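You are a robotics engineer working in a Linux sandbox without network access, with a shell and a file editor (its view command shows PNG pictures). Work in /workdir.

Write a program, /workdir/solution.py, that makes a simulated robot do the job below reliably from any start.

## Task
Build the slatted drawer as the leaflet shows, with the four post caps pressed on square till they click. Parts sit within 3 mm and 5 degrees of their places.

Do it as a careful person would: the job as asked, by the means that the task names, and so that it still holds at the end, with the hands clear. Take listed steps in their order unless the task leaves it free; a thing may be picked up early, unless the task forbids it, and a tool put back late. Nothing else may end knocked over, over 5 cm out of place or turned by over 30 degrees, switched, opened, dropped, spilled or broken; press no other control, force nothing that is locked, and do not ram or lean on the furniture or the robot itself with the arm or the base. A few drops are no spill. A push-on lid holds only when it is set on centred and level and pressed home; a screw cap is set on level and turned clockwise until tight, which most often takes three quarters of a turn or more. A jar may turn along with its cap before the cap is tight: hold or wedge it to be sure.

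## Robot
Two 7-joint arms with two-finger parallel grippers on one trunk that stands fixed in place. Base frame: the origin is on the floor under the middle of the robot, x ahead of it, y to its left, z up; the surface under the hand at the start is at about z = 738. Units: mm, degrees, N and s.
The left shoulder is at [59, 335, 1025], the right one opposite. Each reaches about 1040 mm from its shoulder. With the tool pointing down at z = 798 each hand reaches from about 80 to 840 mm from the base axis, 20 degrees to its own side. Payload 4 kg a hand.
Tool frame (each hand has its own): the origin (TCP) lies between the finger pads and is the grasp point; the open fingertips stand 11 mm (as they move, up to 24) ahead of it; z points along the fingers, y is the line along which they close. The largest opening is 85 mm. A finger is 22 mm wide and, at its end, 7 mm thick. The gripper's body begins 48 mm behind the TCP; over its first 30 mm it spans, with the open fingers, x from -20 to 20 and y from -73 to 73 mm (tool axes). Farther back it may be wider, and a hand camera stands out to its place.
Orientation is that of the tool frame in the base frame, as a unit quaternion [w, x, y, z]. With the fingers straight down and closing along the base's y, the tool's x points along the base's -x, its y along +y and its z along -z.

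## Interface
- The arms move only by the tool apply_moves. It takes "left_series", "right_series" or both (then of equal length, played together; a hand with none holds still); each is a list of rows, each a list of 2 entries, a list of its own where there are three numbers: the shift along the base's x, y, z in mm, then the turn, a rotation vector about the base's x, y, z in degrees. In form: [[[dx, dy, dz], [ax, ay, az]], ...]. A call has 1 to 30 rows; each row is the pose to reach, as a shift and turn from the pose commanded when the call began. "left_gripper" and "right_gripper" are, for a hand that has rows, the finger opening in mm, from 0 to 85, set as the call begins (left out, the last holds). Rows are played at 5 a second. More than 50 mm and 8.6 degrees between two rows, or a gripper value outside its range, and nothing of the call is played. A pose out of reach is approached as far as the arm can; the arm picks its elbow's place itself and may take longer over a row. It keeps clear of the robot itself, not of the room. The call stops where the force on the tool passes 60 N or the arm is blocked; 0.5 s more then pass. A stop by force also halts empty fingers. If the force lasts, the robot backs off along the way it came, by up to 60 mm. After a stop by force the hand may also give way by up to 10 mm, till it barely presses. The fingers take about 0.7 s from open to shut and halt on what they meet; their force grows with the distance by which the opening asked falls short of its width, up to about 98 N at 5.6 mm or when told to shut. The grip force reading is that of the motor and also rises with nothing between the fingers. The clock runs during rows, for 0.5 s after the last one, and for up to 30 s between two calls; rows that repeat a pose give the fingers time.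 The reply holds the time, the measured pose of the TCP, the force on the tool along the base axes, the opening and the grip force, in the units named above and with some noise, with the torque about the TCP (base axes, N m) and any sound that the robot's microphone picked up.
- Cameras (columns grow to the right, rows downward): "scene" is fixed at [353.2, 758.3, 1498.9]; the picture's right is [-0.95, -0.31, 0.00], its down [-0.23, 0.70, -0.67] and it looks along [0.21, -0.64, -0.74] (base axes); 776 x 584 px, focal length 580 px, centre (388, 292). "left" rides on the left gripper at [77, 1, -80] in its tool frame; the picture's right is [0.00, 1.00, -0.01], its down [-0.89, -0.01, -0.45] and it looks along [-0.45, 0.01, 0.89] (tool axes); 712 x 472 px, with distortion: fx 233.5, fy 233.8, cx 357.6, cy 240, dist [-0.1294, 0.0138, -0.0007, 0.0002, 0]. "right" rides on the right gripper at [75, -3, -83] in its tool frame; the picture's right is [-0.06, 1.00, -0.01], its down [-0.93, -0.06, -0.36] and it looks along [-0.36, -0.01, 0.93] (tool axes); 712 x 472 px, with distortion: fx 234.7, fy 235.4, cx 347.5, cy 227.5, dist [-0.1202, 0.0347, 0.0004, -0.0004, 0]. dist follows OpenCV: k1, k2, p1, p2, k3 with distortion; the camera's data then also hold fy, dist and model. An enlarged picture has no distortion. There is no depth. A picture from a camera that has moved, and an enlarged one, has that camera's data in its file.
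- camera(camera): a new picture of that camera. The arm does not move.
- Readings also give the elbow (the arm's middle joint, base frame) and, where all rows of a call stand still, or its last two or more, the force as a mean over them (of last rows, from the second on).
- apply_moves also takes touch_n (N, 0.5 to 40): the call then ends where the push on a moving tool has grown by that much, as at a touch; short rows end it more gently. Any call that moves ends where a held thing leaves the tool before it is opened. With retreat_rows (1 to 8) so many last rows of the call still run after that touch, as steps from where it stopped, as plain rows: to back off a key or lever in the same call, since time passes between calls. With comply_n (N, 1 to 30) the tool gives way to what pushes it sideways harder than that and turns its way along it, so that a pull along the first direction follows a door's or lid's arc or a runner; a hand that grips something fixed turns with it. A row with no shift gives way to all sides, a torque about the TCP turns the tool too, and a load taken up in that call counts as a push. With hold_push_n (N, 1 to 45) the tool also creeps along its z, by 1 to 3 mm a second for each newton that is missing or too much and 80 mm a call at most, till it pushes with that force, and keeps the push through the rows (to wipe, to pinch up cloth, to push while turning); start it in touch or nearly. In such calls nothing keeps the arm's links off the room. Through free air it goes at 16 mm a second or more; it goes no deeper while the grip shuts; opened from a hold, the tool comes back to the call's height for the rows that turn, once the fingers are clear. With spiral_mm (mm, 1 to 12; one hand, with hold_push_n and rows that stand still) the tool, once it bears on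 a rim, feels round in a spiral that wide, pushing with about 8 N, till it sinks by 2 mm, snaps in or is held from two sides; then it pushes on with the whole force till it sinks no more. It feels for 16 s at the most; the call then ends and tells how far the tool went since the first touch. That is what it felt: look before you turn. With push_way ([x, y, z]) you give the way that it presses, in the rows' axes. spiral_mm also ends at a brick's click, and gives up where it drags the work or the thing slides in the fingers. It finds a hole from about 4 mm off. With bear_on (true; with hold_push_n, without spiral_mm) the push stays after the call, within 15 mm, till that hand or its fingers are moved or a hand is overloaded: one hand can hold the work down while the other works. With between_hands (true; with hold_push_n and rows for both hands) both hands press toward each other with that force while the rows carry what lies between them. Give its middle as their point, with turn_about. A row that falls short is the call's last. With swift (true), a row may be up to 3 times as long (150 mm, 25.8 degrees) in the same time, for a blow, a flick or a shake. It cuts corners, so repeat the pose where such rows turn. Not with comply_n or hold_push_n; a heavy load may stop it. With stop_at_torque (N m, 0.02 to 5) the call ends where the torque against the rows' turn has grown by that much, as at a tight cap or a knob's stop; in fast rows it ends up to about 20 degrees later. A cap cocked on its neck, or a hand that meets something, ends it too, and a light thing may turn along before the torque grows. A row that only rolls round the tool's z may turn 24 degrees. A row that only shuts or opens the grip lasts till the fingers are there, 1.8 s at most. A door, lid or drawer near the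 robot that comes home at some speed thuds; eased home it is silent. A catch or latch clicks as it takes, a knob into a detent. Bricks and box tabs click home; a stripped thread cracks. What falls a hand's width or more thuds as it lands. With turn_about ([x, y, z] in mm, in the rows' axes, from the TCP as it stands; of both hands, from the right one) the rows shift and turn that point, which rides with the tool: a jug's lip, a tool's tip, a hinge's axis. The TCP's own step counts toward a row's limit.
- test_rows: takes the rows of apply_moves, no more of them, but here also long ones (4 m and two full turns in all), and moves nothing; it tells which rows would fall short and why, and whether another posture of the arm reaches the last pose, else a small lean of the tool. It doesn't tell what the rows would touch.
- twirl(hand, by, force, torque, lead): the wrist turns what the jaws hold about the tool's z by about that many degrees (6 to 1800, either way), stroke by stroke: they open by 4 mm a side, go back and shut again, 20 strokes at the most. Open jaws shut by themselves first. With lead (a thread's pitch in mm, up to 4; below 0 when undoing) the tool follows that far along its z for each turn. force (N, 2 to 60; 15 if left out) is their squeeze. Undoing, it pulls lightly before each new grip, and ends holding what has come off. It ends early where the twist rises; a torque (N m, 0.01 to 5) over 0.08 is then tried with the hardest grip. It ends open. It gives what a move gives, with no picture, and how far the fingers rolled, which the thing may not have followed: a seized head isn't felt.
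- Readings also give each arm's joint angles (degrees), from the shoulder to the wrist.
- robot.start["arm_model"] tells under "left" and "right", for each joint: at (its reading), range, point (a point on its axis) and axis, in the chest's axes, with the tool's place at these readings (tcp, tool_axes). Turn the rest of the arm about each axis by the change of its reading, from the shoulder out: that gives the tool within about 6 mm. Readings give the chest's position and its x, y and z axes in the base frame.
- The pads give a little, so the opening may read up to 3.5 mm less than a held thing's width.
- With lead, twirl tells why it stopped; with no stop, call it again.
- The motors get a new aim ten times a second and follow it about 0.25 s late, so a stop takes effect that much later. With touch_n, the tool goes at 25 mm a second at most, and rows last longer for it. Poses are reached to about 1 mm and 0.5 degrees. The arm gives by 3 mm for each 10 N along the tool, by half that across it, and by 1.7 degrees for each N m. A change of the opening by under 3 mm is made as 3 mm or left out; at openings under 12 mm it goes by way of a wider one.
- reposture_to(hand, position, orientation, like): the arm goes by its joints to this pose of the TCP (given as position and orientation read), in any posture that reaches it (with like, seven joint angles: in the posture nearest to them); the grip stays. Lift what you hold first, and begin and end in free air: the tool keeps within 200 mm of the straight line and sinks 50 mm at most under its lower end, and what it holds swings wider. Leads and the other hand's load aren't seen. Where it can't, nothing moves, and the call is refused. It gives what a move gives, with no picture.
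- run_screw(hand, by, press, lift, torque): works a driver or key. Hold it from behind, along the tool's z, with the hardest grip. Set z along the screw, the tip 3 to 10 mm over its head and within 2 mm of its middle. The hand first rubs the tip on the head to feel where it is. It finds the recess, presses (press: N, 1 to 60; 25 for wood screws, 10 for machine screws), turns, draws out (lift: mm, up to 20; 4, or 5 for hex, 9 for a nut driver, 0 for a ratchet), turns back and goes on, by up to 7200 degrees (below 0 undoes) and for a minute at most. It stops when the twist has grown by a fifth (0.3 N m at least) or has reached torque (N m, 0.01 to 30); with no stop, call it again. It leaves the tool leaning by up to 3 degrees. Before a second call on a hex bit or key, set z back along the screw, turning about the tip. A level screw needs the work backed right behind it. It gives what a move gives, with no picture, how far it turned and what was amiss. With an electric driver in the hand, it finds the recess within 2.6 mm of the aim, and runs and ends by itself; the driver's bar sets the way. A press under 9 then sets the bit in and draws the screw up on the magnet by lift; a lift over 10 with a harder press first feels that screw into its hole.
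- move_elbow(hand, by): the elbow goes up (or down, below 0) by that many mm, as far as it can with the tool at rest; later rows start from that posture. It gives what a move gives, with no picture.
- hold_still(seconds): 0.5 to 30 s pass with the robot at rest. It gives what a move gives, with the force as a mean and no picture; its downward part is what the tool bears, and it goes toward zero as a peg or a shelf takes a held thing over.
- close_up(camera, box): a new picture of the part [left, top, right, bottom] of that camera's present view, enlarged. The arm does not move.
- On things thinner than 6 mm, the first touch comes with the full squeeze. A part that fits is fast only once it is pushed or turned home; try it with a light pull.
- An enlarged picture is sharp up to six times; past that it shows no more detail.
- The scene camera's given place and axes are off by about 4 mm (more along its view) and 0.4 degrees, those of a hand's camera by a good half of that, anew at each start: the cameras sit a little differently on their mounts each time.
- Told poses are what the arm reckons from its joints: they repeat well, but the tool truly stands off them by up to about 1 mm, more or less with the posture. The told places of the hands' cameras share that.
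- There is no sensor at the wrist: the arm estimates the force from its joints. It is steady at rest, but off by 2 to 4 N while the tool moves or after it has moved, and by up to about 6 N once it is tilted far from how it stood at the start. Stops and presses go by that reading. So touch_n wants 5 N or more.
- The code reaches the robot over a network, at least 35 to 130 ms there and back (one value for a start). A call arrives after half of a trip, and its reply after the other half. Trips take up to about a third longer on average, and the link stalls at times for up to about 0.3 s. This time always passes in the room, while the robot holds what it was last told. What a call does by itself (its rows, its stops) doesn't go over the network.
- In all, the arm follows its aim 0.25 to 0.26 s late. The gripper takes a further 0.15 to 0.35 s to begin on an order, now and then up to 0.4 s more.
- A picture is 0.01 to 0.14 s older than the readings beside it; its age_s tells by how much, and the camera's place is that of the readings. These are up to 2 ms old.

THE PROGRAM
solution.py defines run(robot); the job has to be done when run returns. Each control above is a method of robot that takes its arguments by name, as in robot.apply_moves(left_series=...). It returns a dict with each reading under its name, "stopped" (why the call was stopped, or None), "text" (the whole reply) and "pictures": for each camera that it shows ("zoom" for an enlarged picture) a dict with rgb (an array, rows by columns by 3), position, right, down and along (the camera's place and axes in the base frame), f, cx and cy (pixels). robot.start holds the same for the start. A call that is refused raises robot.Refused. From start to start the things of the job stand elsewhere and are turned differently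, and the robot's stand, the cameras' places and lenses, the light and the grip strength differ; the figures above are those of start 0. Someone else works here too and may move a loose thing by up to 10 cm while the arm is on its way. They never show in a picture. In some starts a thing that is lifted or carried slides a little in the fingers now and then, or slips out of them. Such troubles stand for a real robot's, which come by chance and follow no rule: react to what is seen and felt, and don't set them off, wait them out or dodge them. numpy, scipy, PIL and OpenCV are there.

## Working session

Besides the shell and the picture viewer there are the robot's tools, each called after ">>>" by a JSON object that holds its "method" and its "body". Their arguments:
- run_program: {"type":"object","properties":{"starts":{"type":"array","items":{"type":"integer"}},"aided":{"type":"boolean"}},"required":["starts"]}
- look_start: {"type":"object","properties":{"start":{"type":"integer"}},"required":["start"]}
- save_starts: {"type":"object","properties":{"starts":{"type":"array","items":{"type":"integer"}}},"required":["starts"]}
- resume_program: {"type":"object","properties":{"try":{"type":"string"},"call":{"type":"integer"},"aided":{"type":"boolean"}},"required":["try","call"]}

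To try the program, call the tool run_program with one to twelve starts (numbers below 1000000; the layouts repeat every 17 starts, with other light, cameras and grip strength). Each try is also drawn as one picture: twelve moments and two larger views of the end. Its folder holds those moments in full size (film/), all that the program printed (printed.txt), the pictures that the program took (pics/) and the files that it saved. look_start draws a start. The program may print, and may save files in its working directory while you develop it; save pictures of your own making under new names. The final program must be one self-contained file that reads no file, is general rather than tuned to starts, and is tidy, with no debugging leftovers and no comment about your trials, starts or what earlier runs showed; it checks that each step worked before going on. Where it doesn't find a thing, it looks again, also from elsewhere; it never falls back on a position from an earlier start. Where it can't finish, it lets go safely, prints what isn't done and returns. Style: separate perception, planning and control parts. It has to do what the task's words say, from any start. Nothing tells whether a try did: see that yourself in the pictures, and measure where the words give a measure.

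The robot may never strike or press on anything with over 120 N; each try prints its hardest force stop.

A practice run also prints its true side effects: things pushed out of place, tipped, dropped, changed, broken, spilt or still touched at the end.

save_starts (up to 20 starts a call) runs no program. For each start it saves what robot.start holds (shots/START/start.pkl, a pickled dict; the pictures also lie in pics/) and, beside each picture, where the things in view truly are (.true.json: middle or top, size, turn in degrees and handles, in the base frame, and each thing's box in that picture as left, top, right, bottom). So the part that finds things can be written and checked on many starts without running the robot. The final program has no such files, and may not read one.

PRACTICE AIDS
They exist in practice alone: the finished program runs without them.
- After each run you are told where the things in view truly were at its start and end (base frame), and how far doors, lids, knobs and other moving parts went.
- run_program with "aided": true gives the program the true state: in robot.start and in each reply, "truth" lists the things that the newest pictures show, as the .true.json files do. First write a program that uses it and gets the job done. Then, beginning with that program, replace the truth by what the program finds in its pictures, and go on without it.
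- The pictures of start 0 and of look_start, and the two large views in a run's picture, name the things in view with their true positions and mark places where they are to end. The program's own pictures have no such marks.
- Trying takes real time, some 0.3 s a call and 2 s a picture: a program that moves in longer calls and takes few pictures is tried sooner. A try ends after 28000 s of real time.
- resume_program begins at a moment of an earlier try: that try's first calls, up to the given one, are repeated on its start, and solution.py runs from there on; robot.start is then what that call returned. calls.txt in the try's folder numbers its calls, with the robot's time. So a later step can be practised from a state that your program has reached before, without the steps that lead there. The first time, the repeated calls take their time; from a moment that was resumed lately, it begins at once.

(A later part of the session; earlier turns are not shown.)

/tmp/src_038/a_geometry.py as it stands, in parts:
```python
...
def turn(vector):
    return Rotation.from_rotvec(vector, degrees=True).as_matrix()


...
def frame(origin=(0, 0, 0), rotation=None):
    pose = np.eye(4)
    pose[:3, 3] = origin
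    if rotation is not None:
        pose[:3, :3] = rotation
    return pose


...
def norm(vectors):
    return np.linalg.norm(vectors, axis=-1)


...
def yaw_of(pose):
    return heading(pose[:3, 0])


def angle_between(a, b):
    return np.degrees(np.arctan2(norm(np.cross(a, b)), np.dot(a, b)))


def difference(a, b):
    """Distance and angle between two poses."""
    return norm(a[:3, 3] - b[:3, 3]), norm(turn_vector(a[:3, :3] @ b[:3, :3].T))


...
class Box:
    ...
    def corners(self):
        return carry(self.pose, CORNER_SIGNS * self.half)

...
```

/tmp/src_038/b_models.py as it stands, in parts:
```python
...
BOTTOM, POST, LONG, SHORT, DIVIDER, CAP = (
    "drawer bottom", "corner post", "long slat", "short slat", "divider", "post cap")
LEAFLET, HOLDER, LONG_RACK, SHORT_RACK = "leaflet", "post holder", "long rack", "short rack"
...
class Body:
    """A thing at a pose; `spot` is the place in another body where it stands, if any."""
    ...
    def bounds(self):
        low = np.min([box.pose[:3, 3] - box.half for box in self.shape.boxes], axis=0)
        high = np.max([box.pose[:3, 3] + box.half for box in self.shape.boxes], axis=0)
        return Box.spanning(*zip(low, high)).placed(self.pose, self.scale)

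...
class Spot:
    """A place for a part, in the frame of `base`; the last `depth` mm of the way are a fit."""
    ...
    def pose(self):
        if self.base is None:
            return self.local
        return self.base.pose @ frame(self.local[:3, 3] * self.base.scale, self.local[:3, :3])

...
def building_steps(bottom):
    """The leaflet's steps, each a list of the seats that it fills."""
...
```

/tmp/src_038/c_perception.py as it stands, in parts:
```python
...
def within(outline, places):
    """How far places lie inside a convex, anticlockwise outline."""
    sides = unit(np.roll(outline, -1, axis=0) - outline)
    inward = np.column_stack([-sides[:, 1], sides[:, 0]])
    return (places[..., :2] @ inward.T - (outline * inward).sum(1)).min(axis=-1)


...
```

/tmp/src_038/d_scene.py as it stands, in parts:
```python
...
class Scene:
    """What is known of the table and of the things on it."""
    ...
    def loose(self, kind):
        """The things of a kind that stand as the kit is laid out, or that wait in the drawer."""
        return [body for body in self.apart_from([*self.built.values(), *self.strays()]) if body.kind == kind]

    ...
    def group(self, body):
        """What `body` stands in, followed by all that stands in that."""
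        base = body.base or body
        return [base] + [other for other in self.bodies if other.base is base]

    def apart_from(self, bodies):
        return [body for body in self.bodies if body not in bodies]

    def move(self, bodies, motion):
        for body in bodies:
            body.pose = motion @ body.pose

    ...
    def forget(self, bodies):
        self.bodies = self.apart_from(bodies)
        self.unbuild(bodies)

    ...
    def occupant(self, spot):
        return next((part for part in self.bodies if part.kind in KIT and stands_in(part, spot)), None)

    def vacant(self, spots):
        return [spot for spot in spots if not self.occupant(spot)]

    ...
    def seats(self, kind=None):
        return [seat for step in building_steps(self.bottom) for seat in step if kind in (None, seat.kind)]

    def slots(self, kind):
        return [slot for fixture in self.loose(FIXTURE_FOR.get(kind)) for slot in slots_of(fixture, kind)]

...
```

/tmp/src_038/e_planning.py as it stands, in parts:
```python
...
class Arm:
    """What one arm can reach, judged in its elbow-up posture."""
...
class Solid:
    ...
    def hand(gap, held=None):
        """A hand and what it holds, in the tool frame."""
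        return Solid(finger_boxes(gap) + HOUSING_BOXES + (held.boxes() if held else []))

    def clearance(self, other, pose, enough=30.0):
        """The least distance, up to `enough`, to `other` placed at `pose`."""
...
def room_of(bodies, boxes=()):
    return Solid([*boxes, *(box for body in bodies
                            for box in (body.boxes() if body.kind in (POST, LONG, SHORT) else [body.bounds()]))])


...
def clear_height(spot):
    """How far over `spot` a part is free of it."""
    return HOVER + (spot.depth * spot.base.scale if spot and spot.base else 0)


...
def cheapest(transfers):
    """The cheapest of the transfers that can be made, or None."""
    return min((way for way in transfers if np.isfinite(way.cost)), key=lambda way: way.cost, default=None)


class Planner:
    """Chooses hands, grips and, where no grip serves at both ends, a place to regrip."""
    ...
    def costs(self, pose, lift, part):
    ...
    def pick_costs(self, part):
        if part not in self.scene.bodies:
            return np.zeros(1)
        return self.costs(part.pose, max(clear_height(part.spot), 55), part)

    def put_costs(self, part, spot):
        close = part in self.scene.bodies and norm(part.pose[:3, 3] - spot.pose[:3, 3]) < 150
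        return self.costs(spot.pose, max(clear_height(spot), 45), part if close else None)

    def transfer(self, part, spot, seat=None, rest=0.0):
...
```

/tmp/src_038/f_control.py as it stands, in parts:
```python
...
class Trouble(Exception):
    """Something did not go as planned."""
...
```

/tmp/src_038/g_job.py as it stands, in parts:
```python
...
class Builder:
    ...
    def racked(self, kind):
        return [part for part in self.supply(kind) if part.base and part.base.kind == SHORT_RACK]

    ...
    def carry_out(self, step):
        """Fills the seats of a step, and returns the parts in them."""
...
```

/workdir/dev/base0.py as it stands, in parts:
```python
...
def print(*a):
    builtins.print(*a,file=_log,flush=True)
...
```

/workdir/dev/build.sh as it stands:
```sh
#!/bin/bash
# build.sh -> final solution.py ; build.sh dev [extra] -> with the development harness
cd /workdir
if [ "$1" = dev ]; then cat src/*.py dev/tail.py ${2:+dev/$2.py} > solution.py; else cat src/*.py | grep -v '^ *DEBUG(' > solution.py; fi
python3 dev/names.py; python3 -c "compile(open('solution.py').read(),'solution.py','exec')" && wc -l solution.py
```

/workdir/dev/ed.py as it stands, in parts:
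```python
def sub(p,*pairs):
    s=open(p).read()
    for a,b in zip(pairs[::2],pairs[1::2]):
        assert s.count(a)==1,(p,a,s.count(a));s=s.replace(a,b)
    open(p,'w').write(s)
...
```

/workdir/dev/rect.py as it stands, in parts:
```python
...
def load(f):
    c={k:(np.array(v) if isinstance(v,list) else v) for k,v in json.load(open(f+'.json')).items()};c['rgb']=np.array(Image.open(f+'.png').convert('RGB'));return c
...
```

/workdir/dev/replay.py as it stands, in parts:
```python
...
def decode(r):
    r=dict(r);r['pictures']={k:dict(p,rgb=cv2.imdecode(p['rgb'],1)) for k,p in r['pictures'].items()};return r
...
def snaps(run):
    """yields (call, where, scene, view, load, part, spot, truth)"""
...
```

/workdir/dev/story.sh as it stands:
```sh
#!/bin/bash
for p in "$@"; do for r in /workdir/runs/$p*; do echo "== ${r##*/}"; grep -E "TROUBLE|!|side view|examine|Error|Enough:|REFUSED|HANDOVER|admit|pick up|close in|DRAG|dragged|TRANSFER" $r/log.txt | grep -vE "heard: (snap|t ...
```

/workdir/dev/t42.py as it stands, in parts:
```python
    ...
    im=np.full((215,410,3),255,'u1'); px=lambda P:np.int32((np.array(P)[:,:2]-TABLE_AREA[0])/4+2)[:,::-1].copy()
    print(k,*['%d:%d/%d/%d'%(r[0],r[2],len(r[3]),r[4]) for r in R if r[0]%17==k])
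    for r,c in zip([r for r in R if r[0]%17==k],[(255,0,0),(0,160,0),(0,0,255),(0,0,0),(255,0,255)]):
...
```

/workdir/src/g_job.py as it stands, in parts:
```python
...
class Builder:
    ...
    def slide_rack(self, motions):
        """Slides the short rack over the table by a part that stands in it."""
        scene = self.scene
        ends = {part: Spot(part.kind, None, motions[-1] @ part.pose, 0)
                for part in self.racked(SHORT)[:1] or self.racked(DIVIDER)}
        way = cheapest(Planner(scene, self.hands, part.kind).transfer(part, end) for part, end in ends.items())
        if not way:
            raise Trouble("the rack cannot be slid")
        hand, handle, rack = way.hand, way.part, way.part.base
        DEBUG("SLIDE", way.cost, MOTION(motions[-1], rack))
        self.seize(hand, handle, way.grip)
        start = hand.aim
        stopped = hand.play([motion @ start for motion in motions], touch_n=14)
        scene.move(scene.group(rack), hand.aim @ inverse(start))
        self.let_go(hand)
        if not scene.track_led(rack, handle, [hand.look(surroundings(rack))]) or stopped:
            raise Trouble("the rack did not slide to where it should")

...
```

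```bash
cd /workdir && cat dev/x6.py dev/state.py | cut -c1-200; cat src/f_control.py | grep -v '^ *DEBUG('; cat dev/replay.py | cut -c1-200
```

```text
# experiment: goes on from the state that an earlier try had (for resume_program at an apply_moves of a survey)
import glob
_init = Builder.__init__
def _resumed(self, robot):
    now = robot.start
    for f in glob.glob('/workdir/dev/states/*.pkl'):
        t, position, start, s = pickle.load(open(f, 'rb'))
        if norm(np.subtract(position, now['left_position'] + now['right_position'])) < 1.5 and abs(t - now['t']) < 8: break
    else: raise RuntimeError('no state %s' % now['t'])
    DEBUG('STATE', f); robot.start = start; _init(self, robot); S = self.scene
    S.table, S.scale, S.outline = s['table'], s['scale'], s['outline']; S.bodies = [Body(*b[:3]) for b in s['bodies']]; S.bottom = S.bodies[0]
    self.steps = building_steps(S.bottom); self.inspect = lambda: None
    for b, t in zip(S.bodies, s['bodies']):
        p = t[3]; b.spot = p and Spot(p[0], None if p[1] is None else S.bodies[p[1]], p[2], p[3])
        if t[4]: S.built[min((q for st in self.steps for q in st if q.kind == b.kind), key=lambda q: norm(q.pose[:3, 3] - b.pose[:3, 3]))] = b
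    S.forget([b for i, b in enumerate(S.bodies) if any(o.coincides(b) for o in S.bodies[:i])])
    for h in self.hands:
        h.reply = now; h.aim = h.pose; h.opening = h.gap; c, l, _, gap = s['hands'][h.side]; h.mount.correction = c; h.mount.gains = s.get('gains', {}).get(h.side, h.mount.gains)
        if l: h.load = Body(*l, S.scale); h.grip = Grip(inverse(l[1]), gap, min(85, gap + 12), 0); h.opening = 0
Builder.__init__ = _resumed

# state.py RUN AFTER -> saves the state at the first survey after that call; prints the call to resume at
exec(open('/workdir/dev/replay.py').read())
os.makedirs('dev/states',exist_ok=True)
for run,after in zip(sys.argv[1::2],sys.argv[2::2]):
    T=load_tape(run)
    i=next(i for i,(n,k,r) in enumerate(T) if i>int(after) and n=='close_up' and r['snap']['where'][0]=='survey')
    j=max(j for j in range(i) if T[j][0]=='apply_moves');r=T[j][2]
    pickle.dump((r['t'],r['left_position']+r['right_position'],decode(T[0][2]),T[i][2]['snap']),open(f'dev/states/{run}_{j}.pkl','wb'));print(run,j,r['t'])


# ======================================================================================
# Control
# ======================================================================================

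class Trouble(Exception):
    """Something did not go as planned."""


class Hand:
    """Moves one arm, and remembers the pose that it was last told to take."""

    def __init__(self, robot, side):
        self.robot, self.side, self.reply = robot, side, robot.start
        self.arm, self.mount = Arm(side, robot.start), Mount()
        self.lens = robot.start["pictures"][side]
        self.camera = inverse(self.pose) @ camera_pose(self.lens)
        self.aim, self.opening = self.pose, 85.0
        self.load = None        # the part that it holds, in the tool frame
        self.grip = None        # how it took that part
        self.setbacks = 0       # how many it has had with that part
        self.clicked = False    # whether a click was heard since this was last reset

    def call(self, control, **arguments):
        try:
            return control(**arguments)
        except self.robot.Refused as refusal:
            raise Trouble(f"the robot refused a call: {refusal}") from refusal

    def reading(self, name):
        return self.reply[f"{self.side}_{name}"]

    @property
    def pose(self):
        w, x, y, z = self.reading("orientation")
        return frame(self.reading("position"), Rotation.from_quat([x, y, z, w]).as_matrix())

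    @property
    def gap(self):
        return self.reading("finger_gap")

    @property
    def joints(self):
        return np.array(self.reading("joint angles"))

    def held(self):
        """The part that it holds, in the base frame."""
        return self.load.at(self.pose @ self.load.pose)

    def hold(self):
        """Its grip on the part that it holds, as that now lies."""
        return replace(self.grip, pose=inverse(self.load.pose))

    def boxes(self, housing=HOUSING_BOXES):
        return [box.placed(self.pose) for box in (*finger_boxes(self.gap), *housing)]

    def pads(self):
        """A frame between the finger pads, with y along their closing line, square to the held part."""
        closing, axes = self.pose[:3, 1], self.held().pose[:3, :3].T
        ahead = unit(np.cross(closing, max([*axes, *-axes], key=self.pose[:3, 2].dot)))
        return frame(carry(self.pose, (fingertip(self.gap) - PAD) * Z),
                     np.column_stack([ahead, closing, np.cross(ahead, closing)]))

    def look(self, points=None, blinds=()):
        """An enlarged picture of `points`, or of all that the fingers leave in view."""
        size = np.array(np.shape(self.lens["rgb"])[1::-1])
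        low, high = size * (0.085, 0), size * (0.915, 0.83)
        if points is not None:
            local = carry(inverse(self.pose @ self.camera), points)
            rays = np.clip(local[:, :2] / np.maximum(local[:, 2:], 1), -1.3, 1.3)
            square, (k1, k2) = (rays ** 2).sum(1, keepdims=True), self.lens.get("dist", (0, 0))[:2]
            bent = rays * (1 + k1 * square + k2 * square ** 2)
            pixels = (self.lens["cx"], self.lens["cy"]) + self.lens["f"] * bent
            low = np.clip(pixels.min(axis=0) - 20, low, high - 120)
            high = np.clip(pixels.max(axis=0) + 20, low + 120, high)
        reply = self.call(self.robot.close_up, camera=self.side, box=[int(edge) for edge in (*low, *high)])
        return View(reply["pictures"]["zoom"], self.mount, [*self.boxes(housing=()), *blinds])

    def play(self, poses, opening=None, **options):
        """Plays poses as rows. Returns whether the arm was stopped on the way."""
        if opening is not None and opening != self.opening:
            options[f"{self.side}_gripper"] = float(opening)
        for some in np.array_split(np.array(poses), (len(poses) + 27) // 28):
            rows = [[(pose[:3, 3] - self.aim[:3, 3]).tolist(),
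                     turn_vector(pose[:3, :3] @ self.aim[:3, :3].T).tolist()] for pose in some]
            self.reply = self.call(self.robot.apply_moves, **{f"{self.side}_series": rows}, **options)
            self.opening = options.pop(f"{self.side}_gripper", self.opening)
            self.clicked |= bool(re.search("heard.*(click|snap)", self.reply["text"]))
            if self.reply["stopped"]:
                reached = self.pose
                on_path = min(subdivide([self.aim, *some], 0.5, 0.5),
                              key=lambda pose: sum(difference(pose, reached)))
                self.aim = on_path if sum(difference(on_path, reached)) < 4 else reached
                return True
            self.aim = some[-1]
        return False

    def follow(self, poses, opening=None):
        """Goes through free air along poses."""
        for path in (poses, poses[-1:]):
            stopped = self.play([*pace([self.aim, *path]), path[-1]], opening)
            if stopped:
                self.set_fingers(self.opening)
            self.check_load()
            if stopped:
                break
            arrived = np.all(np.less(difference(self.pose, self.aim), (2.5, 1.5)))
            self.aim = blend(self.aim, self.pose, 0.25 if arrived else 1.0)
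            if arrived:
                return
        raise Trouble(f"the {self.side} hand did not get where it was sent")

    def feel(self, goal, force, stride=4.0):
        """Goes straight toward `goal`, and returns whether a touch ended that."""
        touched = self.play([*subdivide([self.aim, goal], stride, 2)[1:], goal], touch_n=force)
        self.check_load()
        return touched

    def wiggle(self, radius):
        """Pushes down lightly and rubs once round a small circle."""
        centre = raised(self.aim, self.pose[2, 3] - self.aim[2, 3] - 3.5)
        circle = [shifted(centre, radius * turn(angle * Z) @ X) for angle in range(0, 400, 30)]
        self.play([blend(self.aim, centre, 0.5), centre, *circle, centre])
        self.check_load()

    def press(self):
        """Presses down, harder each time, until it clicks; takes the push off after each try."""
        for force in (12, 20, 30, 40):
            if not self.clicked:
                touch = self.aim
                self.feel(raised(touch, -1.1 * force), force, 2)
                self.play(subdivide([self.aim, raised(touch, self.pose[2, 3] - touch[2, 3])], 10, 2)[1:])
        return self.clicked

    def set_fingers(self, opening):
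        self.play([self.aim] * 3, opening)

    def clasp(self, part, grip):
        """Feels its way in to a part and grips it. Returns the part as it lies in the tool frame."""
        tool = part.pose @ grip.pose
        if self.feel(tool, 7) and self.feel(tool, 9) and carry(inverse(tool), self.pose[:3, 3])[2] < -4:
            raise Trouble(f"the fingers met something over a {part.kind}")
        self.set_fingers(0)
        self.grip, self.setbacks = grip, 0
        if not -4 < self.gap - grip.width < 2:
            raise Trouble(f"the {self.side} hand's grip failed")
        return part.at(frame(carry(inverse(self.pose), tool[:3, 3]) * (X + Z)) @ inverse(grip.pose))

    def withdraw(self, opening, distance):
        """Opens the fingers and backs off along them."""
        self.load = None
        self.set_fingers(opening)
        self.follow([self.arm.clamp(backed(self.aim, distance))])

    def check_load(self):
        if self.load and self.gap < self.grip.width - 5:
            kind, self.load = self.load.kind, None
            raise Trouble(f"a {kind} slipped out of the {self.side} hand")

    def relax(self):
        """Brings an elbow that has drifted aside back up, in free air."""
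        easy = self.arm.posture(self.aim)
        if np.abs(self.joints - easy).max() > 40:
            x, y, z, w = Rotation.from_matrix(self.aim[:3, :3]).as_quat().tolist()
            try:
                self.reply = self.robot.reposture_to(hand=self.side, position=self.aim[:3, 3].tolist(),
                                                     orientation=[w, x, y, z], like=easy.tolist())
            except self.robot.Refused:
                self.reply = self.robot.move_elbow(hand=self.side, by=200)
            self.aim = self.pose
# usage: replay.py RUN [call numbers to draw,...]  -> re-runs src against the taped replies
exec(open('/workdir/dev/lib.py').read())
_t=open('/workdir/dev/tail.py').read();exec(_t[:_t.index('_run = run')])
def load_tape(run):
    T=[];f=open(f'/workdir/runs/{run}/tape.pkl','rb')
    while True:
        try: T.append(pickle.load(f))
        except EOFError: return T
def decode(r):
    r=dict(r);r['pictures']={k:dict(p,rgb=cv2.imdecode(p['rgb'],1)) for k,p in r['pictures'].items()};return r
class End(BaseException): pass
class Fake:
    class Refused(Exception): pass
    def __init__(s,run): s.T=load_tape(run);s.start=decode(s.T[0][2]);s.i=0;_state['n']=0;s.stop=len(s.T)-1
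    def __getattr__(s,name):
        def call(**kw):
            s.i+=1
            if s.i>s.stop: raise End('tape ended')
            n,k,r=s.T[s.i]
            if n!=name: raise End(f'diverged at {s.i}: {n} vs {name}')
            if isinstance(r,str): raise s.Refused(r)
            note(n,k,r);return decode(r)
        return call
IMS=[];WANT=set()
def SHOW(views,bodies,motion,screens=()):
    if _state['n'] in WANT:
        for v in views[:2]:
            K=float(os.environ.get('K',1));bb=[b.at(motion@b.pose) for b in bodies];im=draw(v,bb,screens,K)
            if K>1:
                u,w=np.int32(np.array(eval(os.environ.get('C','(356,200)')))*K);im=im[max(w-237,0):,max(u-356,0):]
            c=np.zeros((475,712,3),'u1');im=im[:475,:712];c[:im.shape[0],:im.shape[1]]=im;cv2.putText(c,'%d %s'%(_state['n'],bodies[0].kind),(5,20),0,.7,(255,0,0),2);IMS.append(c)
    return ''
_log=sys.stdout if os.environ.get('V') or sys.argv[0].endswith('replay.py') else open(os.devnull,'w')
if sys.argv[0].endswith('replay.py'):
    R=Fake(sys.argv[1]);WANT=set(eval(sys.argv[2]+',')) if len(sys.argv)>2 else set()
    if WANT: R.stop=max(WANT)
    B=Builder(R)
    try: B.build()
    except (End,Trouble) as e: print('END',e)
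    if IMS: mont(IMS,min(len(IMS),3 if len(IMS)!=4 else 2),600 if len(IMS)>4 else 712)
def mkview(r,c,tool,gap,g=None):
    v=View(decode(r)['pictures']['zoom'],Mount(c) if g is None else Mount(c,g),[b.placed(tool) for b in finger_boxes(gap)]);v.tool=tool;return v
def snaps(run):
    """yields (call, where, scene, view, load, part, spot, truth)"""
    from types import SimpleNamespace as NS
    for i,(n,k,r) in enumerate(load_tape(run)):
        if n!='close_up' or isinstance(r,str) or not r.get('snap') or k['camera']=='scene': continue
        s=r['snap'];S=Scene();S.table,S.scale,S.outline=s['table'],s['scale'],s['outline'];S.bodies=[Body(*b[:3]) for b in s['bodies']]
        sp=lambda t:t and Spot(t[0],None if t[1] is None else S.bodies[t[1]],t[2],t[3])
        for b,t in zip(S.bodies,s['bodies']):
            b.spot=sp(t[3])
            if t[4]: S.built[b.spot]=b
            if b.kind==BOTTOM: S.bottom=b
        c,l,tool,gap=s['hands'][k['camera']];_state['truth']=r.get('truth') or [];_state['n']=i
        yield NS(i=i,where=s['where'],S=S,side=k['camera'],tool=tool,mk=lambda r=r,c=c,tool=tool,gap=gap,g=s.get('gains',{}).get(k['camera']):mkview(r,c,tool,gap,g),gap=gap,load=l and Body(*l,S.scale)
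```

```bash
cd /workdir && cat > dev/x7.py <<'E'

# experiment: begins afresh from a moment of an earlier try; the start's data come from dev/states/start.pkl
_init = Builder.__init__
def _resumed(self, robot):
    now = robot.start; robot.start = pickle.load(open('/workdir/dev/start.pkl', 'rb')); _init(self, robot)
    for h in self.hands: h.reply = now; h.aim = h.pose; h.opening = h.gap
Builder.__init__ = _resumed
E
cat > /tmp/mk.py <<'E'
exec(open('/workdir/dev/replay.py').read())
f=open('/workdir/runs/'+sys.argv[1]+'/tape.pkl','rb');pickle.dump(decode(pickle.load(f)[2]),open('/workdir/dev/start.pkl','wb'))
E
OMP_NUM_THREADS=1 python3 /tmp/mk.py 039_start1001 && dev/build.sh dev x7; cat dev/lib.py | head -20 | cut -c1-200
```

```text
2737 solution.py
import glob,sys,pickle,time,os
def DEBUG(*a):
    if os.environ.get('V'): print('   ',*a)
for f in sorted(glob.glob('/workdir/src/*.py')): exec(compile(open(f).read(),f,'exec'))
from PIL import Image
def draw(view,bodies,others=(),k=1):
    im=cv2.resize((255*(view.rgb/255)**.8).astype('u1'),None,fx=k,fy=k,interpolation=cv2.INTER_CUBIC)
    if not bodies: return im
    rows,_=edge_points(bodies,2.0);sight=unit(view.pose[:3,3]-rows[:,:3])
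    ok=np.maximum((rows[:,6:9]*sight).sum(1),(rows[:,9:12]*sight).sum(1))>0
    P=rows[ok,:3];P=P[view.shows(P,[b for o in [*bodies,*others] for b in o.boxes()])]
    for u,v in ((view.pixels(P)+.5)*k-.5).round().astype(int): im[v,u]=(0,255,255)
    return im
def mont(ims,nc,w,out='dev/m.jpg'):
    h=int(w*ims[0].shape[0]/ims[0].shape[1]);ims=[cv2.resize(i,(w,h),interpolation=cv2.INTER_AREA) if i.shape[1]!=w else i for i in ims]
    while len(ims)%nc: ims.append(ims[0]*0)
    Image.fromarray(np.vstack([np.hstack(ims[i:i+nc]) for i in range(0,len(ims),nc)])).save(out,quality=92)
```

>>> {"method": "resume_program", "body": {"try": "038_start1001", "call": 58, "aided": true}}

```text
start 1001: the program ran to its end; ended at 991 s after 459 calls; force stops 0; side effects: none; picture: runs/040_start1001/film.png
truly, at the start (base frame, mm): drawer bottom middle [596.0, -92.0, 745.0], turned -2.0 degrees; corner post middle [555.0, -307.0, 801.0], turned -93.0 degrees; corner post middle [552.0, -368.0, 801.0], turned -93.0 degrees; corner post middle [549.0, -429.0, 801.0], turned -3.0 degrees; corner post middle [546.0, -491.0, 801.0], turned 88.0 degrees; long slat middle [504.0, 216.0, 772.0], turned 66.0 degrees; long slat middle [537.0, 201.0, 772.0], turned 66.0 degrees; long slat middle [570.0, 187.0, 772.0], turned 66.0 degrees; long slat middle [603.0, 173.0, 772.0], turned 66.0 degrees; short slat middle [645.0, 107.0, 772.0], turned 82.0 degrees; short slat middle [680.0, 101.0, 772.0], turned 82.0 degrees; short slat middle [716.0, 96.0, 772.0], turned 82.0 degrees; short slat middle [751.0, 91.0, 772.0], turned 82.0 degrees; divider middle [787.0, 86.0, 799.0], turned 82.0 degrees; post cap middle [736.0, -411.0, 743.0], turned -162.0 degrees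; post cap middle [544.0, -573.0, 743.0], turned 56.0 degrees
truly, at the end (base frame, mm): drawer bottom middle [594.0, -159.0, 745.0], turned -2.0 degrees; corner post middle [718.0, -89.0, 799.0], turned 178.0 degrees; corner post middle [713.0, -237.0, 799.0], turned 88.0 degrees; corner post middle [470.0, -229.0, 799.0], turned -2.0 degrees; corner post middle [475.0, -81.0, 799.0], turned -92.0 degrees; long slat middle [597.0, -85.0, 778.0], turned 178.0 degrees; long slat middle [592.0, -234.0, 778.0], turned -2.0 degrees; long slat middle [592.0, -233.0, 826.0], turned -2.0 degrees; long slat middle [596.0, -85.0, 826.0], turned 178.0 degrees; short slat middle [716.0, -163.0, 778.0], turned -92.0 degrees; short slat middle [472.0, -155.0, 778.0], turned 88.0 degrees; short slat middle [472.0, -155.0, 826.0], turned 88.0 degrees; short slat middle [750.0, 96.0, 772.0], turned 81.0 degrees; divider middle [644.0, 114.0, 799.0], turned 82.0 degrees; post cap middle [736.0, -411.0, 743.0], turned -162.0 degrees; post cap middle [544.0, -573.0, 743.0], turned 56.0 degrees
Not done: no short slat can be taken to its place. Not in place: 1 x divider, 1 x short slat, 4 x post cap
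```

```bash
cd /workdir && N=50 dev/story.sh 040; grep -n "SLIDE" runs/040_start1001/log.txt runs/039_start1001/log.txt; grep -v '^ *DEBUG(' src/b_models.py | sed -n 95,251p
```

```text
== 040_start1001
 56  217.6 TRANSFER corner post right tilt 10 cost 2.2 seat [-116.  -71.    0.]
 72  265.2 TRANSFER corner post right tilt 0 cost 0.8 seat [116. -71.   0.]
 87  295.4 TRANSFER corner post right tilt 0 cost 0.8 seat [116.  71.   0.]
100  318.9 TRANSFER corner post right tilt 0 cost 0.8 seat [-116.   71.    0.]
144  422.1 TRANSFER short slat right tilt 0 cost 5.1 seat [-116.    0.    0.]
160  463.4 TRANSFER long slat right tilt 10 cost 3.8 seat [ 0. 71.  0.]
174  498.6 TRANSFER long slat left tilt 0 cost 3.3 seat [  0. -71.   0.]
189  535.9 TRANSFER short slat left tilt 0 cost 3.0 seat [116.   0.   0.]
220  603.7 TRANSFER divider left tilt 20 cost 6.4 stopover [ 0. 68. 28.]
235  637.1 TRANSFER short slat left tilt 0 cost 14.3 stopover [116.   0.  45.]
248  663.6 TRANSFER long slat right tilt 10 cost 7.3 seat [ 0. 71. 45.]
262  699.0 TRANSFER long slat left tilt 0 cost 3.5 seat [  0. -71.  45.]
276  732.8 TRANSFER short slat None tilt None cost 0.0 seat [116.   0.  45.]
276  732.8 TROUBLE no short slat can be taken to its place
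310  779.7 TROUBLE no short slat can be taken to its place
344  824.1 TROUBLE no short slat can be taken to its place
378  866.5 TROUBLE no short slat can be taken to its place
412  910.6 TROUBLE no short slat can be taken to its place
447  957.6 TROUBLE no short slat can be taken to its place
runs/040_start1001/log.txt:115:133  393.5 SLIDE 4.701499765293408 [-9.9 -1.3 -0.0 | -0.0 0.0 32.0]
runs/040_start1001/log.txt:438:447  957.6 SLIDE 18.925857053038712 [10.9 1.3 0.0 | 0.1 -0.1 -30.7]
runs/039_start1001/log.txt:227:216  459.7 SLIDE 3.854457329883206 [-9.9 -1.3 -0.0 | -0.0 0.0 32.0]

def bottom_shape():
    """Its top face is at z = 0; the holes show at the foot of their 1 mm chamfers."""
    holes = [rectangle(7.25, 7.25, x, y) for x, y in rectangle(*SOCKET)] + [rectangle(4.3, 40.3)]
    edges = prism_edges(rectangle(130, 85), -PLATE, 0, 1.0)
    for hole in holes:
        edges += rim_edges(hole[::-1], -1, 1, 0.0)
    return Shape("wood", [Box.spanning((-130, 130), (-85, 85), (-PLATE, -1))], edges)


SHAPES = {
    BOTTOM: bottom_shape(),
    POST: post_shape(),
    POST_FOOT: block_shape("pale", 7, 7, -TENON, 2),
    LONG: slat_shape(216.6),
    SHORT: slat_shape(126.6),
    DIVIDER: board_shape("green", [(40, -TAB), (40, 0), (64.6, 0), (64.6, DIVIDER_HEIGHT)],
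                         [((-64.6, 64.6), (0, DIVIDER_HEIGHT)), ((-40, 40), (-TAB, 10))]),
    CAP: block_shape("black", 15, 15, 0, CAP_HEIGHT, 2.0, 90.0),
    HOLDER: block_shape("wood", 115, 35, 0, PLATE),
    LONG_RACK: block_shape("brown", 37, 2 * RACK_PITCH, 0, RACK_HEIGHT),
    SHORT_RACK: block_shape("brown", 37, 2.5 * RACK_PITCH, 0, RACK_HEIGHT),
    LEAFLET: Shape("white", [Box.spanning((0, 305), (-205, 205), (-120, 0))],
                   rim_edges(rectangle(150, 205, 150), 0, 1, 0.0), 360.0),
}


@dataclass(eq=False)
class Body:
    """A thing at a pose; `spot` is the place in another body where it stands, if any."""
    kind: str
    pose: np.ndarray
    scale: float
    spot: object = None

    @property
    def base(self):
        return self.spot.base if self.spot else None

    @property
    def shape(self):
        return SHAPES[self.kind]

    def at(self, pose):
        return Body(self.kind, pose, self.scale)

    def boxes(self):
        return [box.placed(self.pose, self.scale) for box in self.shape.boxes]

    def bounds(self):
        low = np.min([box.pose[:3, 3] - box.half for box in self.shape.boxes], axis=0)
        high = np.max([box.pose[:3, 3] + box.half for box in self.shape.boxes], axis=0)
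        return Box.spanning(*zip(low, high)).placed(self.pose, self.scale)

    def core(self):
        """The box that is left without tenon, stud, tab and ears."""
        box = Box.spanning((-13, 13), (-13, 13), (0, POST_HEIGHT)) if self.kind == POST else self.shape.boxes[0]
        return box.placed(self.pose, self.scale)

    def turned(self, vector):
        """The same thing, turned about the middle of its core."""
        core = self.core().pose
        return self.at(core @ frame(rotation=turn(vector)) @ inverse(core) @ self.pose)

    def uppermost(self):
        """The normal of the face that lies uppermost."""
        return max([*self.pose[:3, :3].T, *-self.pose[:3, :3].T], key=Z.dot)

    def levelled(self):
        up = self.uppermost()
        return self.turned(self.pose[:3, :3].T @ unit(np.cross(up, Z)) * angle_between(up, Z))

    def ways_up(self):
        """A slat is the same with either edge up."""
        return [self, self.turned(180 * X)] if self.kind in (LONG, SHORT) else [self]

    def coincides(self, other):
        """Whether two sightings are of one and the same thing."""
        return self.kind == other.kind and self.core().distance(other.middle()) < 3.5

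    def tilt(self):
        return angle_between(self.pose[:3, 2], Z)

    def middle(self):
        return self.bounds().pose[:3, 3]

    def foot(self):
        return self.bounds().corners()[:, 2].min()

    def top(self):
        return self.bounds().corners()[:, 2].max()


@dataclass(eq=False)
class Spot:
    """A place for a part, in the frame of `base`; the last `depth` mm of the way are a fit."""
    kind: str
    base: Body
    local: np.ndarray
    depth: float

    @property
    def pose(self):
        if self.base is None:
            return self.local
        return self.base.pose @ frame(self.local[:3, 3] * self.base.scale, self.local[:3, :3])

    def turns(self, step):
        return [Spot(self.kind, self.base, self.local @ upright(0, 0, 0, yaw), self.depth)
                for yaw in np.arange(0, 360, step)]


def building_steps(bottom):
    """The leaflet's steps, each a list of the seats that it fills."""
    x, y = SOCKET
    corners = [(-x, -y, 0), (x, -y, 90), (x, y, 180), (-x, y, 270)]
    sides = [(LONG, 0, -y, 0), (LONG, 0, y, 0), (SHORT, -x, 0, 90), (SHORT, x, 0, 90)]
    return [[Spot(POST, bottom, upright(x, y, 0, yaw), TENON) for x, y, yaw in corners],
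            *([Spot(kind, bottom, upright(x, y, z, yaw), POST_HEIGHT - z) for kind, x, y, yaw in sides]
              for z in (0, SLAT_HEIGHT)),
            [Spot(DIVIDER, bottom, upright(0, 0, 0, 90), 2 * SLAT_HEIGHT + TAB)],
            [Spot(CAP, bottom, upright(x, y, POST_HEIGHT), STUD) for x, y, _ in corners]]


def slots_of(fixture, kind):
    """The places in the holder or in a rack where a part can stand."""
    if fixture.kind == HOLDER:
        places = [(HOLDER_PITCH * (i - 1.5), 0) for i in range(4)]
    else:
        count = 4 if fixture.kind == LONG_RACK else 5
        places = [(0, RACK_PITCH * (i - (count - 1) / 2)) for i in range(count)]
    return [Spot(kind, fixture, upright(x, y, REST_HEIGHT[kind]), TENON) for x, y in places]


def fingertip(gap):
    """How far the fingertips stand ahead of the TCP at an opening."""
    return 24 - 13 * (np.clip(gap, 0, 85) / 85) ** 2.7


def finger_boxes(gap):
    """Pads, fingers, links and palm in the tool frame."""
    tip, inner = fingertip(gap), gap / 2
    one_side = [(11, (inner, inner + 5), (tip - 38, tip)),
                (8, (inner, inner + 11.5), (tip - 38, tip - 5)),
                (19, (inner, inner + 32), (tip - 58, tip - 37)),
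                (20, (min(inner, 7), max(inner + 31, 55)), (-55, tip - 55))]
    return [Box.spanning((-x, x), side * np.array(ys), zs)
            for x, ys, zs in one_side for side in (1, -1)]


HOUSING_BOXES = [Box.spanning((-20, 20), (-40, 40), (-60, -48)),        # palm
                 Box.spanning((-20, 20), (-72, 72), (-100, -56)),       # knuckles
                 Box.spanning((-38, 38), (-42, 42), (-170, -100)),      # motor
                 Box.spanning((-56, -30), (-17, 17), (-120, -78)),      # connector
                 Box.spanning((62, 106), (-18, 18), (-120, -76)),       # camera
                 Box.spanning((30, 80), (-47, 47), (-162, -138)),       # wrist module
                 Box.spanning((-55, 55), (-55, 55), (-360, -170))]      # wrist
```

```bash
cd /workdir && cat > dev/t50.py <<'E'
exec(open('/workdir/dev/replay.py').read())
from types import SimpleNamespace as NS
start=pickle.load(open('dev/start.pkl','rb'))
hands=[NS(arm=Arm(s,start),side=s) for s in('left','right')]
done=set()
for q in snaps(sys.argv[1]):
    for w in map(int,sys.argv[2:]):
        if q.i>=w and w not in done:
            done.add(w);S=q.S;print('call',q.i,q.where)
            P=Planner(S,hands,SHORT)
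            def d(g): return '%d/%d/%d'%(round(angle_between(g.pose[:3,2],-Z)*np.sign(g.pose[0,2]+1e-9)),round(g.pose[0,3]),np.sign(g.pose[1,1]))
            def show(n,c,pose):
                for h,row in zip(hands,c):
                    ks=[k for k in np.argsort(row) if np.isfinite(row[k])]
                    print('  ',n,np.round(pose[:3,3]),round(yaw_of(pose)),h.side,len(ks),' '.join('%s:%.0f'%(d(P.grips[k]),row[k]) for k in ks[:9]))
            for p in S.loose(SHORT): show('pick',P.pick_costs(p),p.pose)
            for s in S.vacant(S.seats(SHORT)+S.slots(SHORT)): show('put',P.put_costs(p,s),s.pose)
E
OMP_NUM_THREADS=1 python3 dev/t50.py 040_start1001 234 290
```

```text
call 235 ['put', 'transfer', 'shift_divider', 'advance', 'carry_out', 'attempt', 'build']
   pick [737. 114. 748.] 112 left 24 -10/2/1:3 -10/2/-1:4 -20/4/1:5 -20/4/-1:5 -10/25/1:6 0/23/1:6 -10/-21/1:6 -10/25/-1:6 0/23/-1:7
   pick [737. 114. 748.] 112 right 0 
   pick [704. 100. 747.] 112 left 14 0/0/1:2 0/0/-1:4 -10/2/1:4 -10/2/-1:5 0/23/1:5 0/23/-1:6 0/-23/1:7 -10/25/1:7 -10/-21/1:7
   pick [704. 100. 747.] 112 right 0 
   put [ 716. -163.  802.] -92 left 0 
   put [ 716. -163.  802.] -92 right 34 0/0/-1:1 0/0/1:1 -10/2/1:1 -10/2/-1:1 10/-2/1:3 10/-2/-1:3 -20/4/1:3 -20/4/-1:3 0/23/-1:3
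   put [ 473. -156.  802.] -92 left 34 0/0/-1:0 10/-2/-1:1 0/0/1:2 -10/2/-1:2 10/-2/1:2 20/-4/-1:3 0/23/-1:3 0/-23/-1:3 -10/2/1:4
   put [ 473. -156.  802.] -92 right 54 0/0/1:0 0/0/-1:1 10/-2/1:1 -10/2/-1:1 -10/2/1:1 10/-2/-1:2 -20/4/1:3 -20/4/-1:3 20/-4/1:3
   put [770. 127. 748.] 112 left 20 -10/2/1:4 -20/4/1:5 -10/2/-1:5 -20/4/-1:5 -10/25/1:6 -10/25/-1:6 -20/28/1:7 -20/-19/1:7 -20/28/-1:8
   put [770. 127. 748.] 112 right 0 
   put [671.  86. 749.] 112 left 0 
   put [671.  86. 749.] 112 right 0 
call 291 ['survey', 'recover', 'attempt', 'build']
   pick [738. 115. 747.] 112 left 26 -10/2/1:3 -10/2/-1:4 -20/4/1:5 -20/4/-1:5 -10/25/1:6 0/23/1:6 -10/-21/1:6 -10/25/-1:6 0/23/-1:7
   pick [738. 115. 747.] 112 right 0 
   put [ 715. -163.  801.] -92 left 0 
   put [ 715. -163.  801.] -92 right 34 0/0/-1:1 0/0/1:1 -10/2/1:1 -10/2/-1:1 10/-2/1:3 10/-2/-1:3 -20/4/1:3 -20/4/-1:3 0/23/-1:3
   put [771. 128. 748.] 112 left 22 -10/2/1:4 -20/4/1:5 -10/2/-1:5 -20/4/-1:5 -10/25/1:6 -10/25/-1:6 -20/-19/1:7 -20/28/1:7 -20/28/-1:8
   put [771. 128. 748.] 112 right 0 
   put [705. 100. 748.] 112 left 14 0/0/1:2 0/0/-1:3 -10/2/1:3 -10/2/-1:4 0/23/1:5 0/23/-1:6 0/-23/1:6 -10/-21/1:6 -10/25/1:6
   put [705. 100. 748.] 112 right 0 
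   put [672.  87. 748.] 112 left 0 
   put [672.  87. 748.] 112 right 0 
```

```bash
cd /workdir && cat dev/ed.py && python3 - <<'E'
exec(open('dev/ed.py').read())
sub('src/e_planning.py','''        close = part in self.scene.bodies and norm(part.pose[:3, 3] - spot.pose[:3, 3]) < 150
        return self.costs(spot.pose, max(clear_height(spot), 45), part if close else None)
''','''        """The costs of putting a part in `spot`, once what waits there has been taken out."""
        close = part in self.scene.bodies and norm(part.pose[:3, 3] - spot.pose[:3, 3]) < 150
        gone = self.scene.occupant(spot) or (part if close else None)
        return self.costs(spot.pose, max(clear_height(spot), 45), gone)
''')
E
cat > dev/t51.py <<'E'
# saves the first scene of one taped run for each layout
exec(open('/workdir/dev/replay.py').read())
out={}
for d in sorted(glob.glob('/workdir/runs/0[23]*'),reverse=True):
    run=os.path.basename(d);L=int(run.split('start')[1])%17
    if L in out or not os.path.exists(d+'/tape.pkl') or 'STATE' in open(d+'/log.txt').read(): continue
    f=open(d+'/tape.pkl','rb');st=pickle.load(f)[2]
    while True:
        n,k,r=pickle.load(f)
        if n=='close_up' and r.get('snap') and 'seize' in r['snap']['where']: break
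    if len(r['snap']['bodies'])>=22:
        out[L]=(dict(arm_model=st['arm_model'],**{'chest position':st['chest position']}),r['snap']);print(L,run,len(r['snap']['bodies']),end='; ')
pickle.dump(out,open('dev/layouts.pkl','wb'));print(len(out))
E
OMP_NUM_THREADS=1 python3 dev/t51.py; grep -n "occupant" src/*.py
```

```text
def sub(p,*pairs):
    s=open(p).read()
    for a,b in zip(pairs[::2],pairs[1::2]):
        assert s.count(a)==1,(p,a,s.count(a));s=s.replace(a,b)
    open(p,'w').write(s)
def between(p,a,b,new):
    s=open(p).read();i=s.index(a);j=s.index(b,i) if b else len(s);open(p,'w').write(s[:i]+new+s[j:])
15 039_start1001 22; 0 037_start323 22; 13 037_start319 22; 4 037_start310 22; 3 036_start309 22; 2 036_start308 22; 1 036_start307 22; 16 036_start305 22; 14 036_start303 22; 12 036_start301 22; 11 036_start300 22; 6 030_start295 22; 5 030_start294 22; 9 030_start281 22; 10 029_start282 22; 8 028_start263 22; 7 028_start262 22; 17
src/d_scene.py:245:    def occupant(self, spot):
src/d_scene.py:249:        return [spot for spot in spots if not self.occupant(spot)]
src/e_planning.py:262:        gone = self.scene.occupant(spot) or (part if close else None)
src/e_planning.py:294:                if np.isfinite(way.cost) and self.scene.occupant(way.spot) in (None, way.part)]
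```

```bash
cd /workdir && cat > dev/plansim.py <<'E'
# plansim.py FIRST LAST -> plans whole jobs with one thing displaced, no robot
exec(open('/workdir/dev/replay.py').read())
LAY=pickle.load(open('dev/layouts.pkl','rb'))
class H:
    def __init__(s,side,st): s.arm=Arm(side,st);s.side=side;s.load=None
def scene_of(L):
    st,s=LAY[L];S=Scene();S.table,S.scale,S.outline=s['table'],s['scale'],s['outline'];S.bodies=[Body(b[0],b[1].copy(),b[2]) for b in s['bodies']];S.bottom=S.bodies[0]
    for b,t in zip(S.bodies,s['bodies']):
        p=t[3];b.spot=p and Spot(p[0],None if p[1] is None else S.bodies[p[1]],p[2],p[3])
    return S,[H(x,st) for x in('left','right')]
class Sim(Builder):
    def __init__(s,S,hands):
        s.scene=S;s.hands=hands;s.steps=building_steps(S.bottom);s.rack_home=None;s.rack_tries=3;s.log=[]
    def transfer(s,w):
        S=s.scene
        if w.hand:
            P=Planner(S,s.hands,w.part.kind,[w.grip]);c=(P.pick_costs(w.part)+P.put_costs(w.part,w.spot))[s.hands.index(w.hand),0]
            s.log.append((w.part.kind,w.hand.side[0],round(angle_between(w.grip.pose[:3,2],-Z)),round(c,1),bool(w.seat)))
            S.forget([w.part]);p=Body(w.spot.kind,w.spot.pose,S.scale,w.spot);S.bodies.append(p)
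        else: p=w.part
        if w.seat: S.built[w.seat]=p
    def slide_rack(s,motions):
        S=s.scene
        ends={p:Spot(p.kind,None,motions[-1]@p.pose,0) for p in s.racked(SHORT)[:1] or s.racked(DIVIDER)}
        way=cheapest(Planner(S,s.hands,p.kind).transfer(p,e) for p,e in ends.items())
        if not way: raise Trouble('the rack cannot be slid')
        s.log.append(('slide',way.hand.side[0],0,round(way.cost,1),False));S.move(S.group(way.part),motions[-1])
def case(n):
    L=n%17;S,hands=scene_of(L);rng=np.random.default_rng(n)
    kind=[None,BOTTOM,BOTTOM,SHORT_RACK,BOTTOM,HOLDER,BOTTOM,LONG_RACK,CAP][n//17 if n<17 else 1+(n//17-1)%8];d=np.zeros(3)
    if kind:
        for _ in range(200):
            c=S.loose(kind);g=S.group(c[rng.integers(len(c))]);d=rng.uniform(50,100)*turn(rng.uniform(0,360)*Z)@X
            if room_of(S.apart_from(g)).clearance(room_of(g),frame(d))>3 and min(within(S.outline,p+d) for p in g[0].bounds().corners())>0: S.move(g,frame(d));break
        else: d=np.zeros(3)
    return L,kind,d,Sim(S,hands)
if sys.argv[0].endswith('plansim.py'):
  for n in eval(sys.argv[1]):
    L,kind,d,B=case(n);t=time.time();rack=B.scene.loose(SHORT_RACK)[0];home=rack.pose;res='ok'
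    try:
        for step in B.steps: B.carry_out(step)
    except Trouble as e: res='FAIL '+str(e)
    print(n,'L',L,kind,np.round(d[:2]),res,'n',len(B.log),'worst',max(B.log,key=lambda l:l[3],default=0),'rack',np.round(difference(home,rack.pose)),round(time.time()-t),flush=True)
    if os.environ.get('W'): print(*B.log,sep='\n')
E
export OMP_NUM_THREADS=1; (timeout 560 python3 dev/plansim.py 'range(0,400,2)' > /tmp/ps_a.txt 2>&1 &  timeout 560 python3 dev/plansim.py 'range(1,400,2)' > /tmp/ps_b.txt 2>&1; wait); sort -n /tmp/ps_?.txt | wc -l; sort -n /tmp/ps_?.txt | head -17 | sed 's/np.float64//g'; sort -n /tmp/ps_?.txt | grep -v ' ok '| sed 's/np.float64//g'
```

```text
56
0 L 0 None [0. 0.] ok n 20 worst ('post cap', 'r', 0, (5.5), True) rack [0. 0.] 15
1 L 1 None [0. 0.] ok n 18 worst ('post cap', 'r', 10, (6.0), True) rack [0. 0.] 27
2 L 2 None [0. 0.] ok n 18 worst ('post cap', 'r', 10, (5.3), True) rack [0. 0.] 12
3 L 3 None [0. 0.] ok n 18 worst ('corner post', 'l', 20, (8.0), True) rack [0. 0.] 25
4 L 4 None [0. 0.] ok n 19 worst ('post cap', 'r', 10, (5.4), True) rack [0. 0.] 17
5 L 5 None [0. 0.] ok n 18 worst ('post cap', 'l', 0, (4.8), True) rack [0. 0.] 12
6 L 6 None [0. 0.] ok n 20 worst ('post cap', 'r', 10, (7.7), True) rack [0. 0.] 15
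7 L 7 None [0. 0.] ok n 18 worst ('divider', 'l', 20, (8.2), False) rack [0. 0.] 17
8 L 8 None [0. 0.] ok n 18 worst ('post cap', 'l', 0, (4.6), True) rack [0. 0.] 13
9 L 9 None [0. 0.] ok n 19 worst ('corner post', 'l', 20, (6.6), True) rack [0. 0.] 16
10 L 10 None [0. 0.] ok n 18 worst ('post cap', 'r', 10, (7.3), True) rack [0. 0.] 15
11 L 11 None [0. 0.] ok n 18 worst ('post cap', 'r', 0, (4.5), True) rack [0. 0.] 13
12 L 12 None [0. 0.] ok n 18 worst ('post cap', 'l', 0, (4.3), True) rack [0. 0.] 16
13 L 13 None [0. 0.] ok n 20 worst ('long slat', 'l', 10, (11.3), True) rack [0. 0.] 30
14 L 14 None [0. 0.] ok n 18 worst ('post cap', 'r', 10, (5.8), True) rack [0. 0.] 16
15 L 15 None [0. 0.] ok n 21 worst ('divider', 'l', 20, (6.4), False) rack [0. 0.] 18
16 L 16 None [0. 0.] ok n 18 worst ('post cap', 'l', 0, (4.0), True) rack [0. 0.] 16
27 L 10 drawer bottom [-33.  78.] FAIL no post cap can be taken to its place n 17 worst ('corner post', 'r', 20, (8.5), True) rack [0. 0.] 45
```

```bash
cd /workdir && export OMP_NUM_THREADS=1; cat /tmp/ps_?.txt > /tmp/ps_first.log; (python3 dev/plansim.py 'range(54,290,2)' > /tmp/ps_a.txt 2>&1 &  python3 dev/plansim.py 'range(55,290,2)' > /tmp/ps_b.txt 2>&1; wait); echo done
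```

```text
Still running in the background as job /tmp/bash_jobs.1000/1efbc7311ab2 (pid 13941).
```

```bash
cd /workdir; sort -n /tmp/ps_?.txt | wc -l; sort -n /tmp/ps_?.txt | sed 's/np.float64//g' | grep -vE ' ok .*\(([0-9]|1[0-4])\.[0-9]\).*rack \[0\. 0\.\]'
```

```text
132
64 L 13 short rack [-96. -14.] ok n 20 worst ('long slat', 'l', 20, (22.9), True) rack [0. 0.] 34
66 L 15 short rack [ 61. -40.] FAIL no short slat can be taken to its place n 12 worst ('divider', 'r', 30, (14.1), False) rack [10. 32.] 12
83 L 15 drawer bottom [63. 18.] FAIL no corner post can be taken to its place n 3 worst ('corner post', 'r', 10, (2.9), True) rack [0. 0.] 2
152 L 16 post cap [60. 19.] FAIL no post cap can be taken to its place n 17 worst ('post cap', 'l', 0, (4.0), True) rack [0. 0.] 16
168 L 15 drawer bottom [62. 15.] FAIL no corner post can be taken to its place n 3 worst ('corner post', 'r', 10, (2.7), True) rack [0. 0.] 2
176 L 6 drawer bottom [38. 83.] ok n 19 worst ('short slat', 'r', 30, (20.0), True) rack [0. 0.] 15
```

```bash
cd /workdir; cat /tmp/ps_first.log /tmp/ps_?.txt | sort -nu > /tmp/ps_all.log; wc -l /tmp/ps_all.log; sed 's/np.float64//g' /tmp/ps_all.log | grep -vE ' ok .*\(([0-9]|1[0-4])\.[0-9]\).*rack \[0\. 0\.\]'
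```

```text
290 /tmp/ps_all.log
22 L 5 drawer bottom [21. 65.] ok n 19 worst ('post cap', 'r', 40, (24.5), False) rack [0. 0.] 16
27 L 10 drawer bottom [-33.  78.] FAIL no post cap can be taken to its place n 17 worst ('corner post', 'r', 20, (8.5), True) rack [0. 0.] 45
49 L 15 drawer bottom [-57. -38.] ok n 20 worst ('short slat', 'l', 30, (15.0), True) rack [0. 0.] 18
64 L 13 short rack [-96. -14.] ok n 20 worst ('long slat', 'l', 20, (22.9), True) rack [0. 0.] 34
66 L 15 short rack [ 61. -40.] FAIL no short slat can be taken to its place n 12 worst ('divider', 'r', 30, (14.1), False) rack [10. 32.] 12
83 L 15 drawer bottom [63. 18.] FAIL no corner post can be taken to its place n 3 worst ('corner post', 'r', 10, (2.9), True) rack [0. 0.] 2
152 L 16 post cap [60. 19.] FAIL no post cap can be taken to its place n 17 worst ('post cap', 'l', 0, (4.0), True) rack [0. 0.] 16
168 L 15 drawer bottom [62. 15.] FAIL no corner post can be taken to its place n 3 worst ('corner post', 'r', 10, (2.7), True) rack [0. 0.] 2
176 L 6 drawer bottom [38. 83.] ok n 19 worst ('short slat', 'r', 30, (20.0), True) rack [0. 0.] 15
191 L 4 short rack [-44.  33.] ok n 19 worst ('long slat', 'l', 0, (15.3), True) rack [0. 0.] 18
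194 L 7 short rack [ 62. -70.] ok n 21 worst ('slide', 'l', 0, (16.2), False) rack [0. 0.] 20
200 L 13 short rack [-42. -71.] FAIL the rack cannot be slid n 4 worst ('corner post', 'r', 20, (6.4), True) rack [0. 0.] 5
202 L 15 short rack [ 52. -31.] ok n 20 worst ('short slat', 'r', 20, (17.2), True) rack [0. 0.] 16
226 L 5 post holder [ 47. -86.] FAIL no post cap can be taken to its place n 17 worst ('post cap', 'l', 0, (4.8), True) rack [0. 0.] 12
264 L 9 long rack [66. 14.] ok n 19 worst ('long slat', 'l', 10, (17.3), True) rack [0. 0.] 15
```

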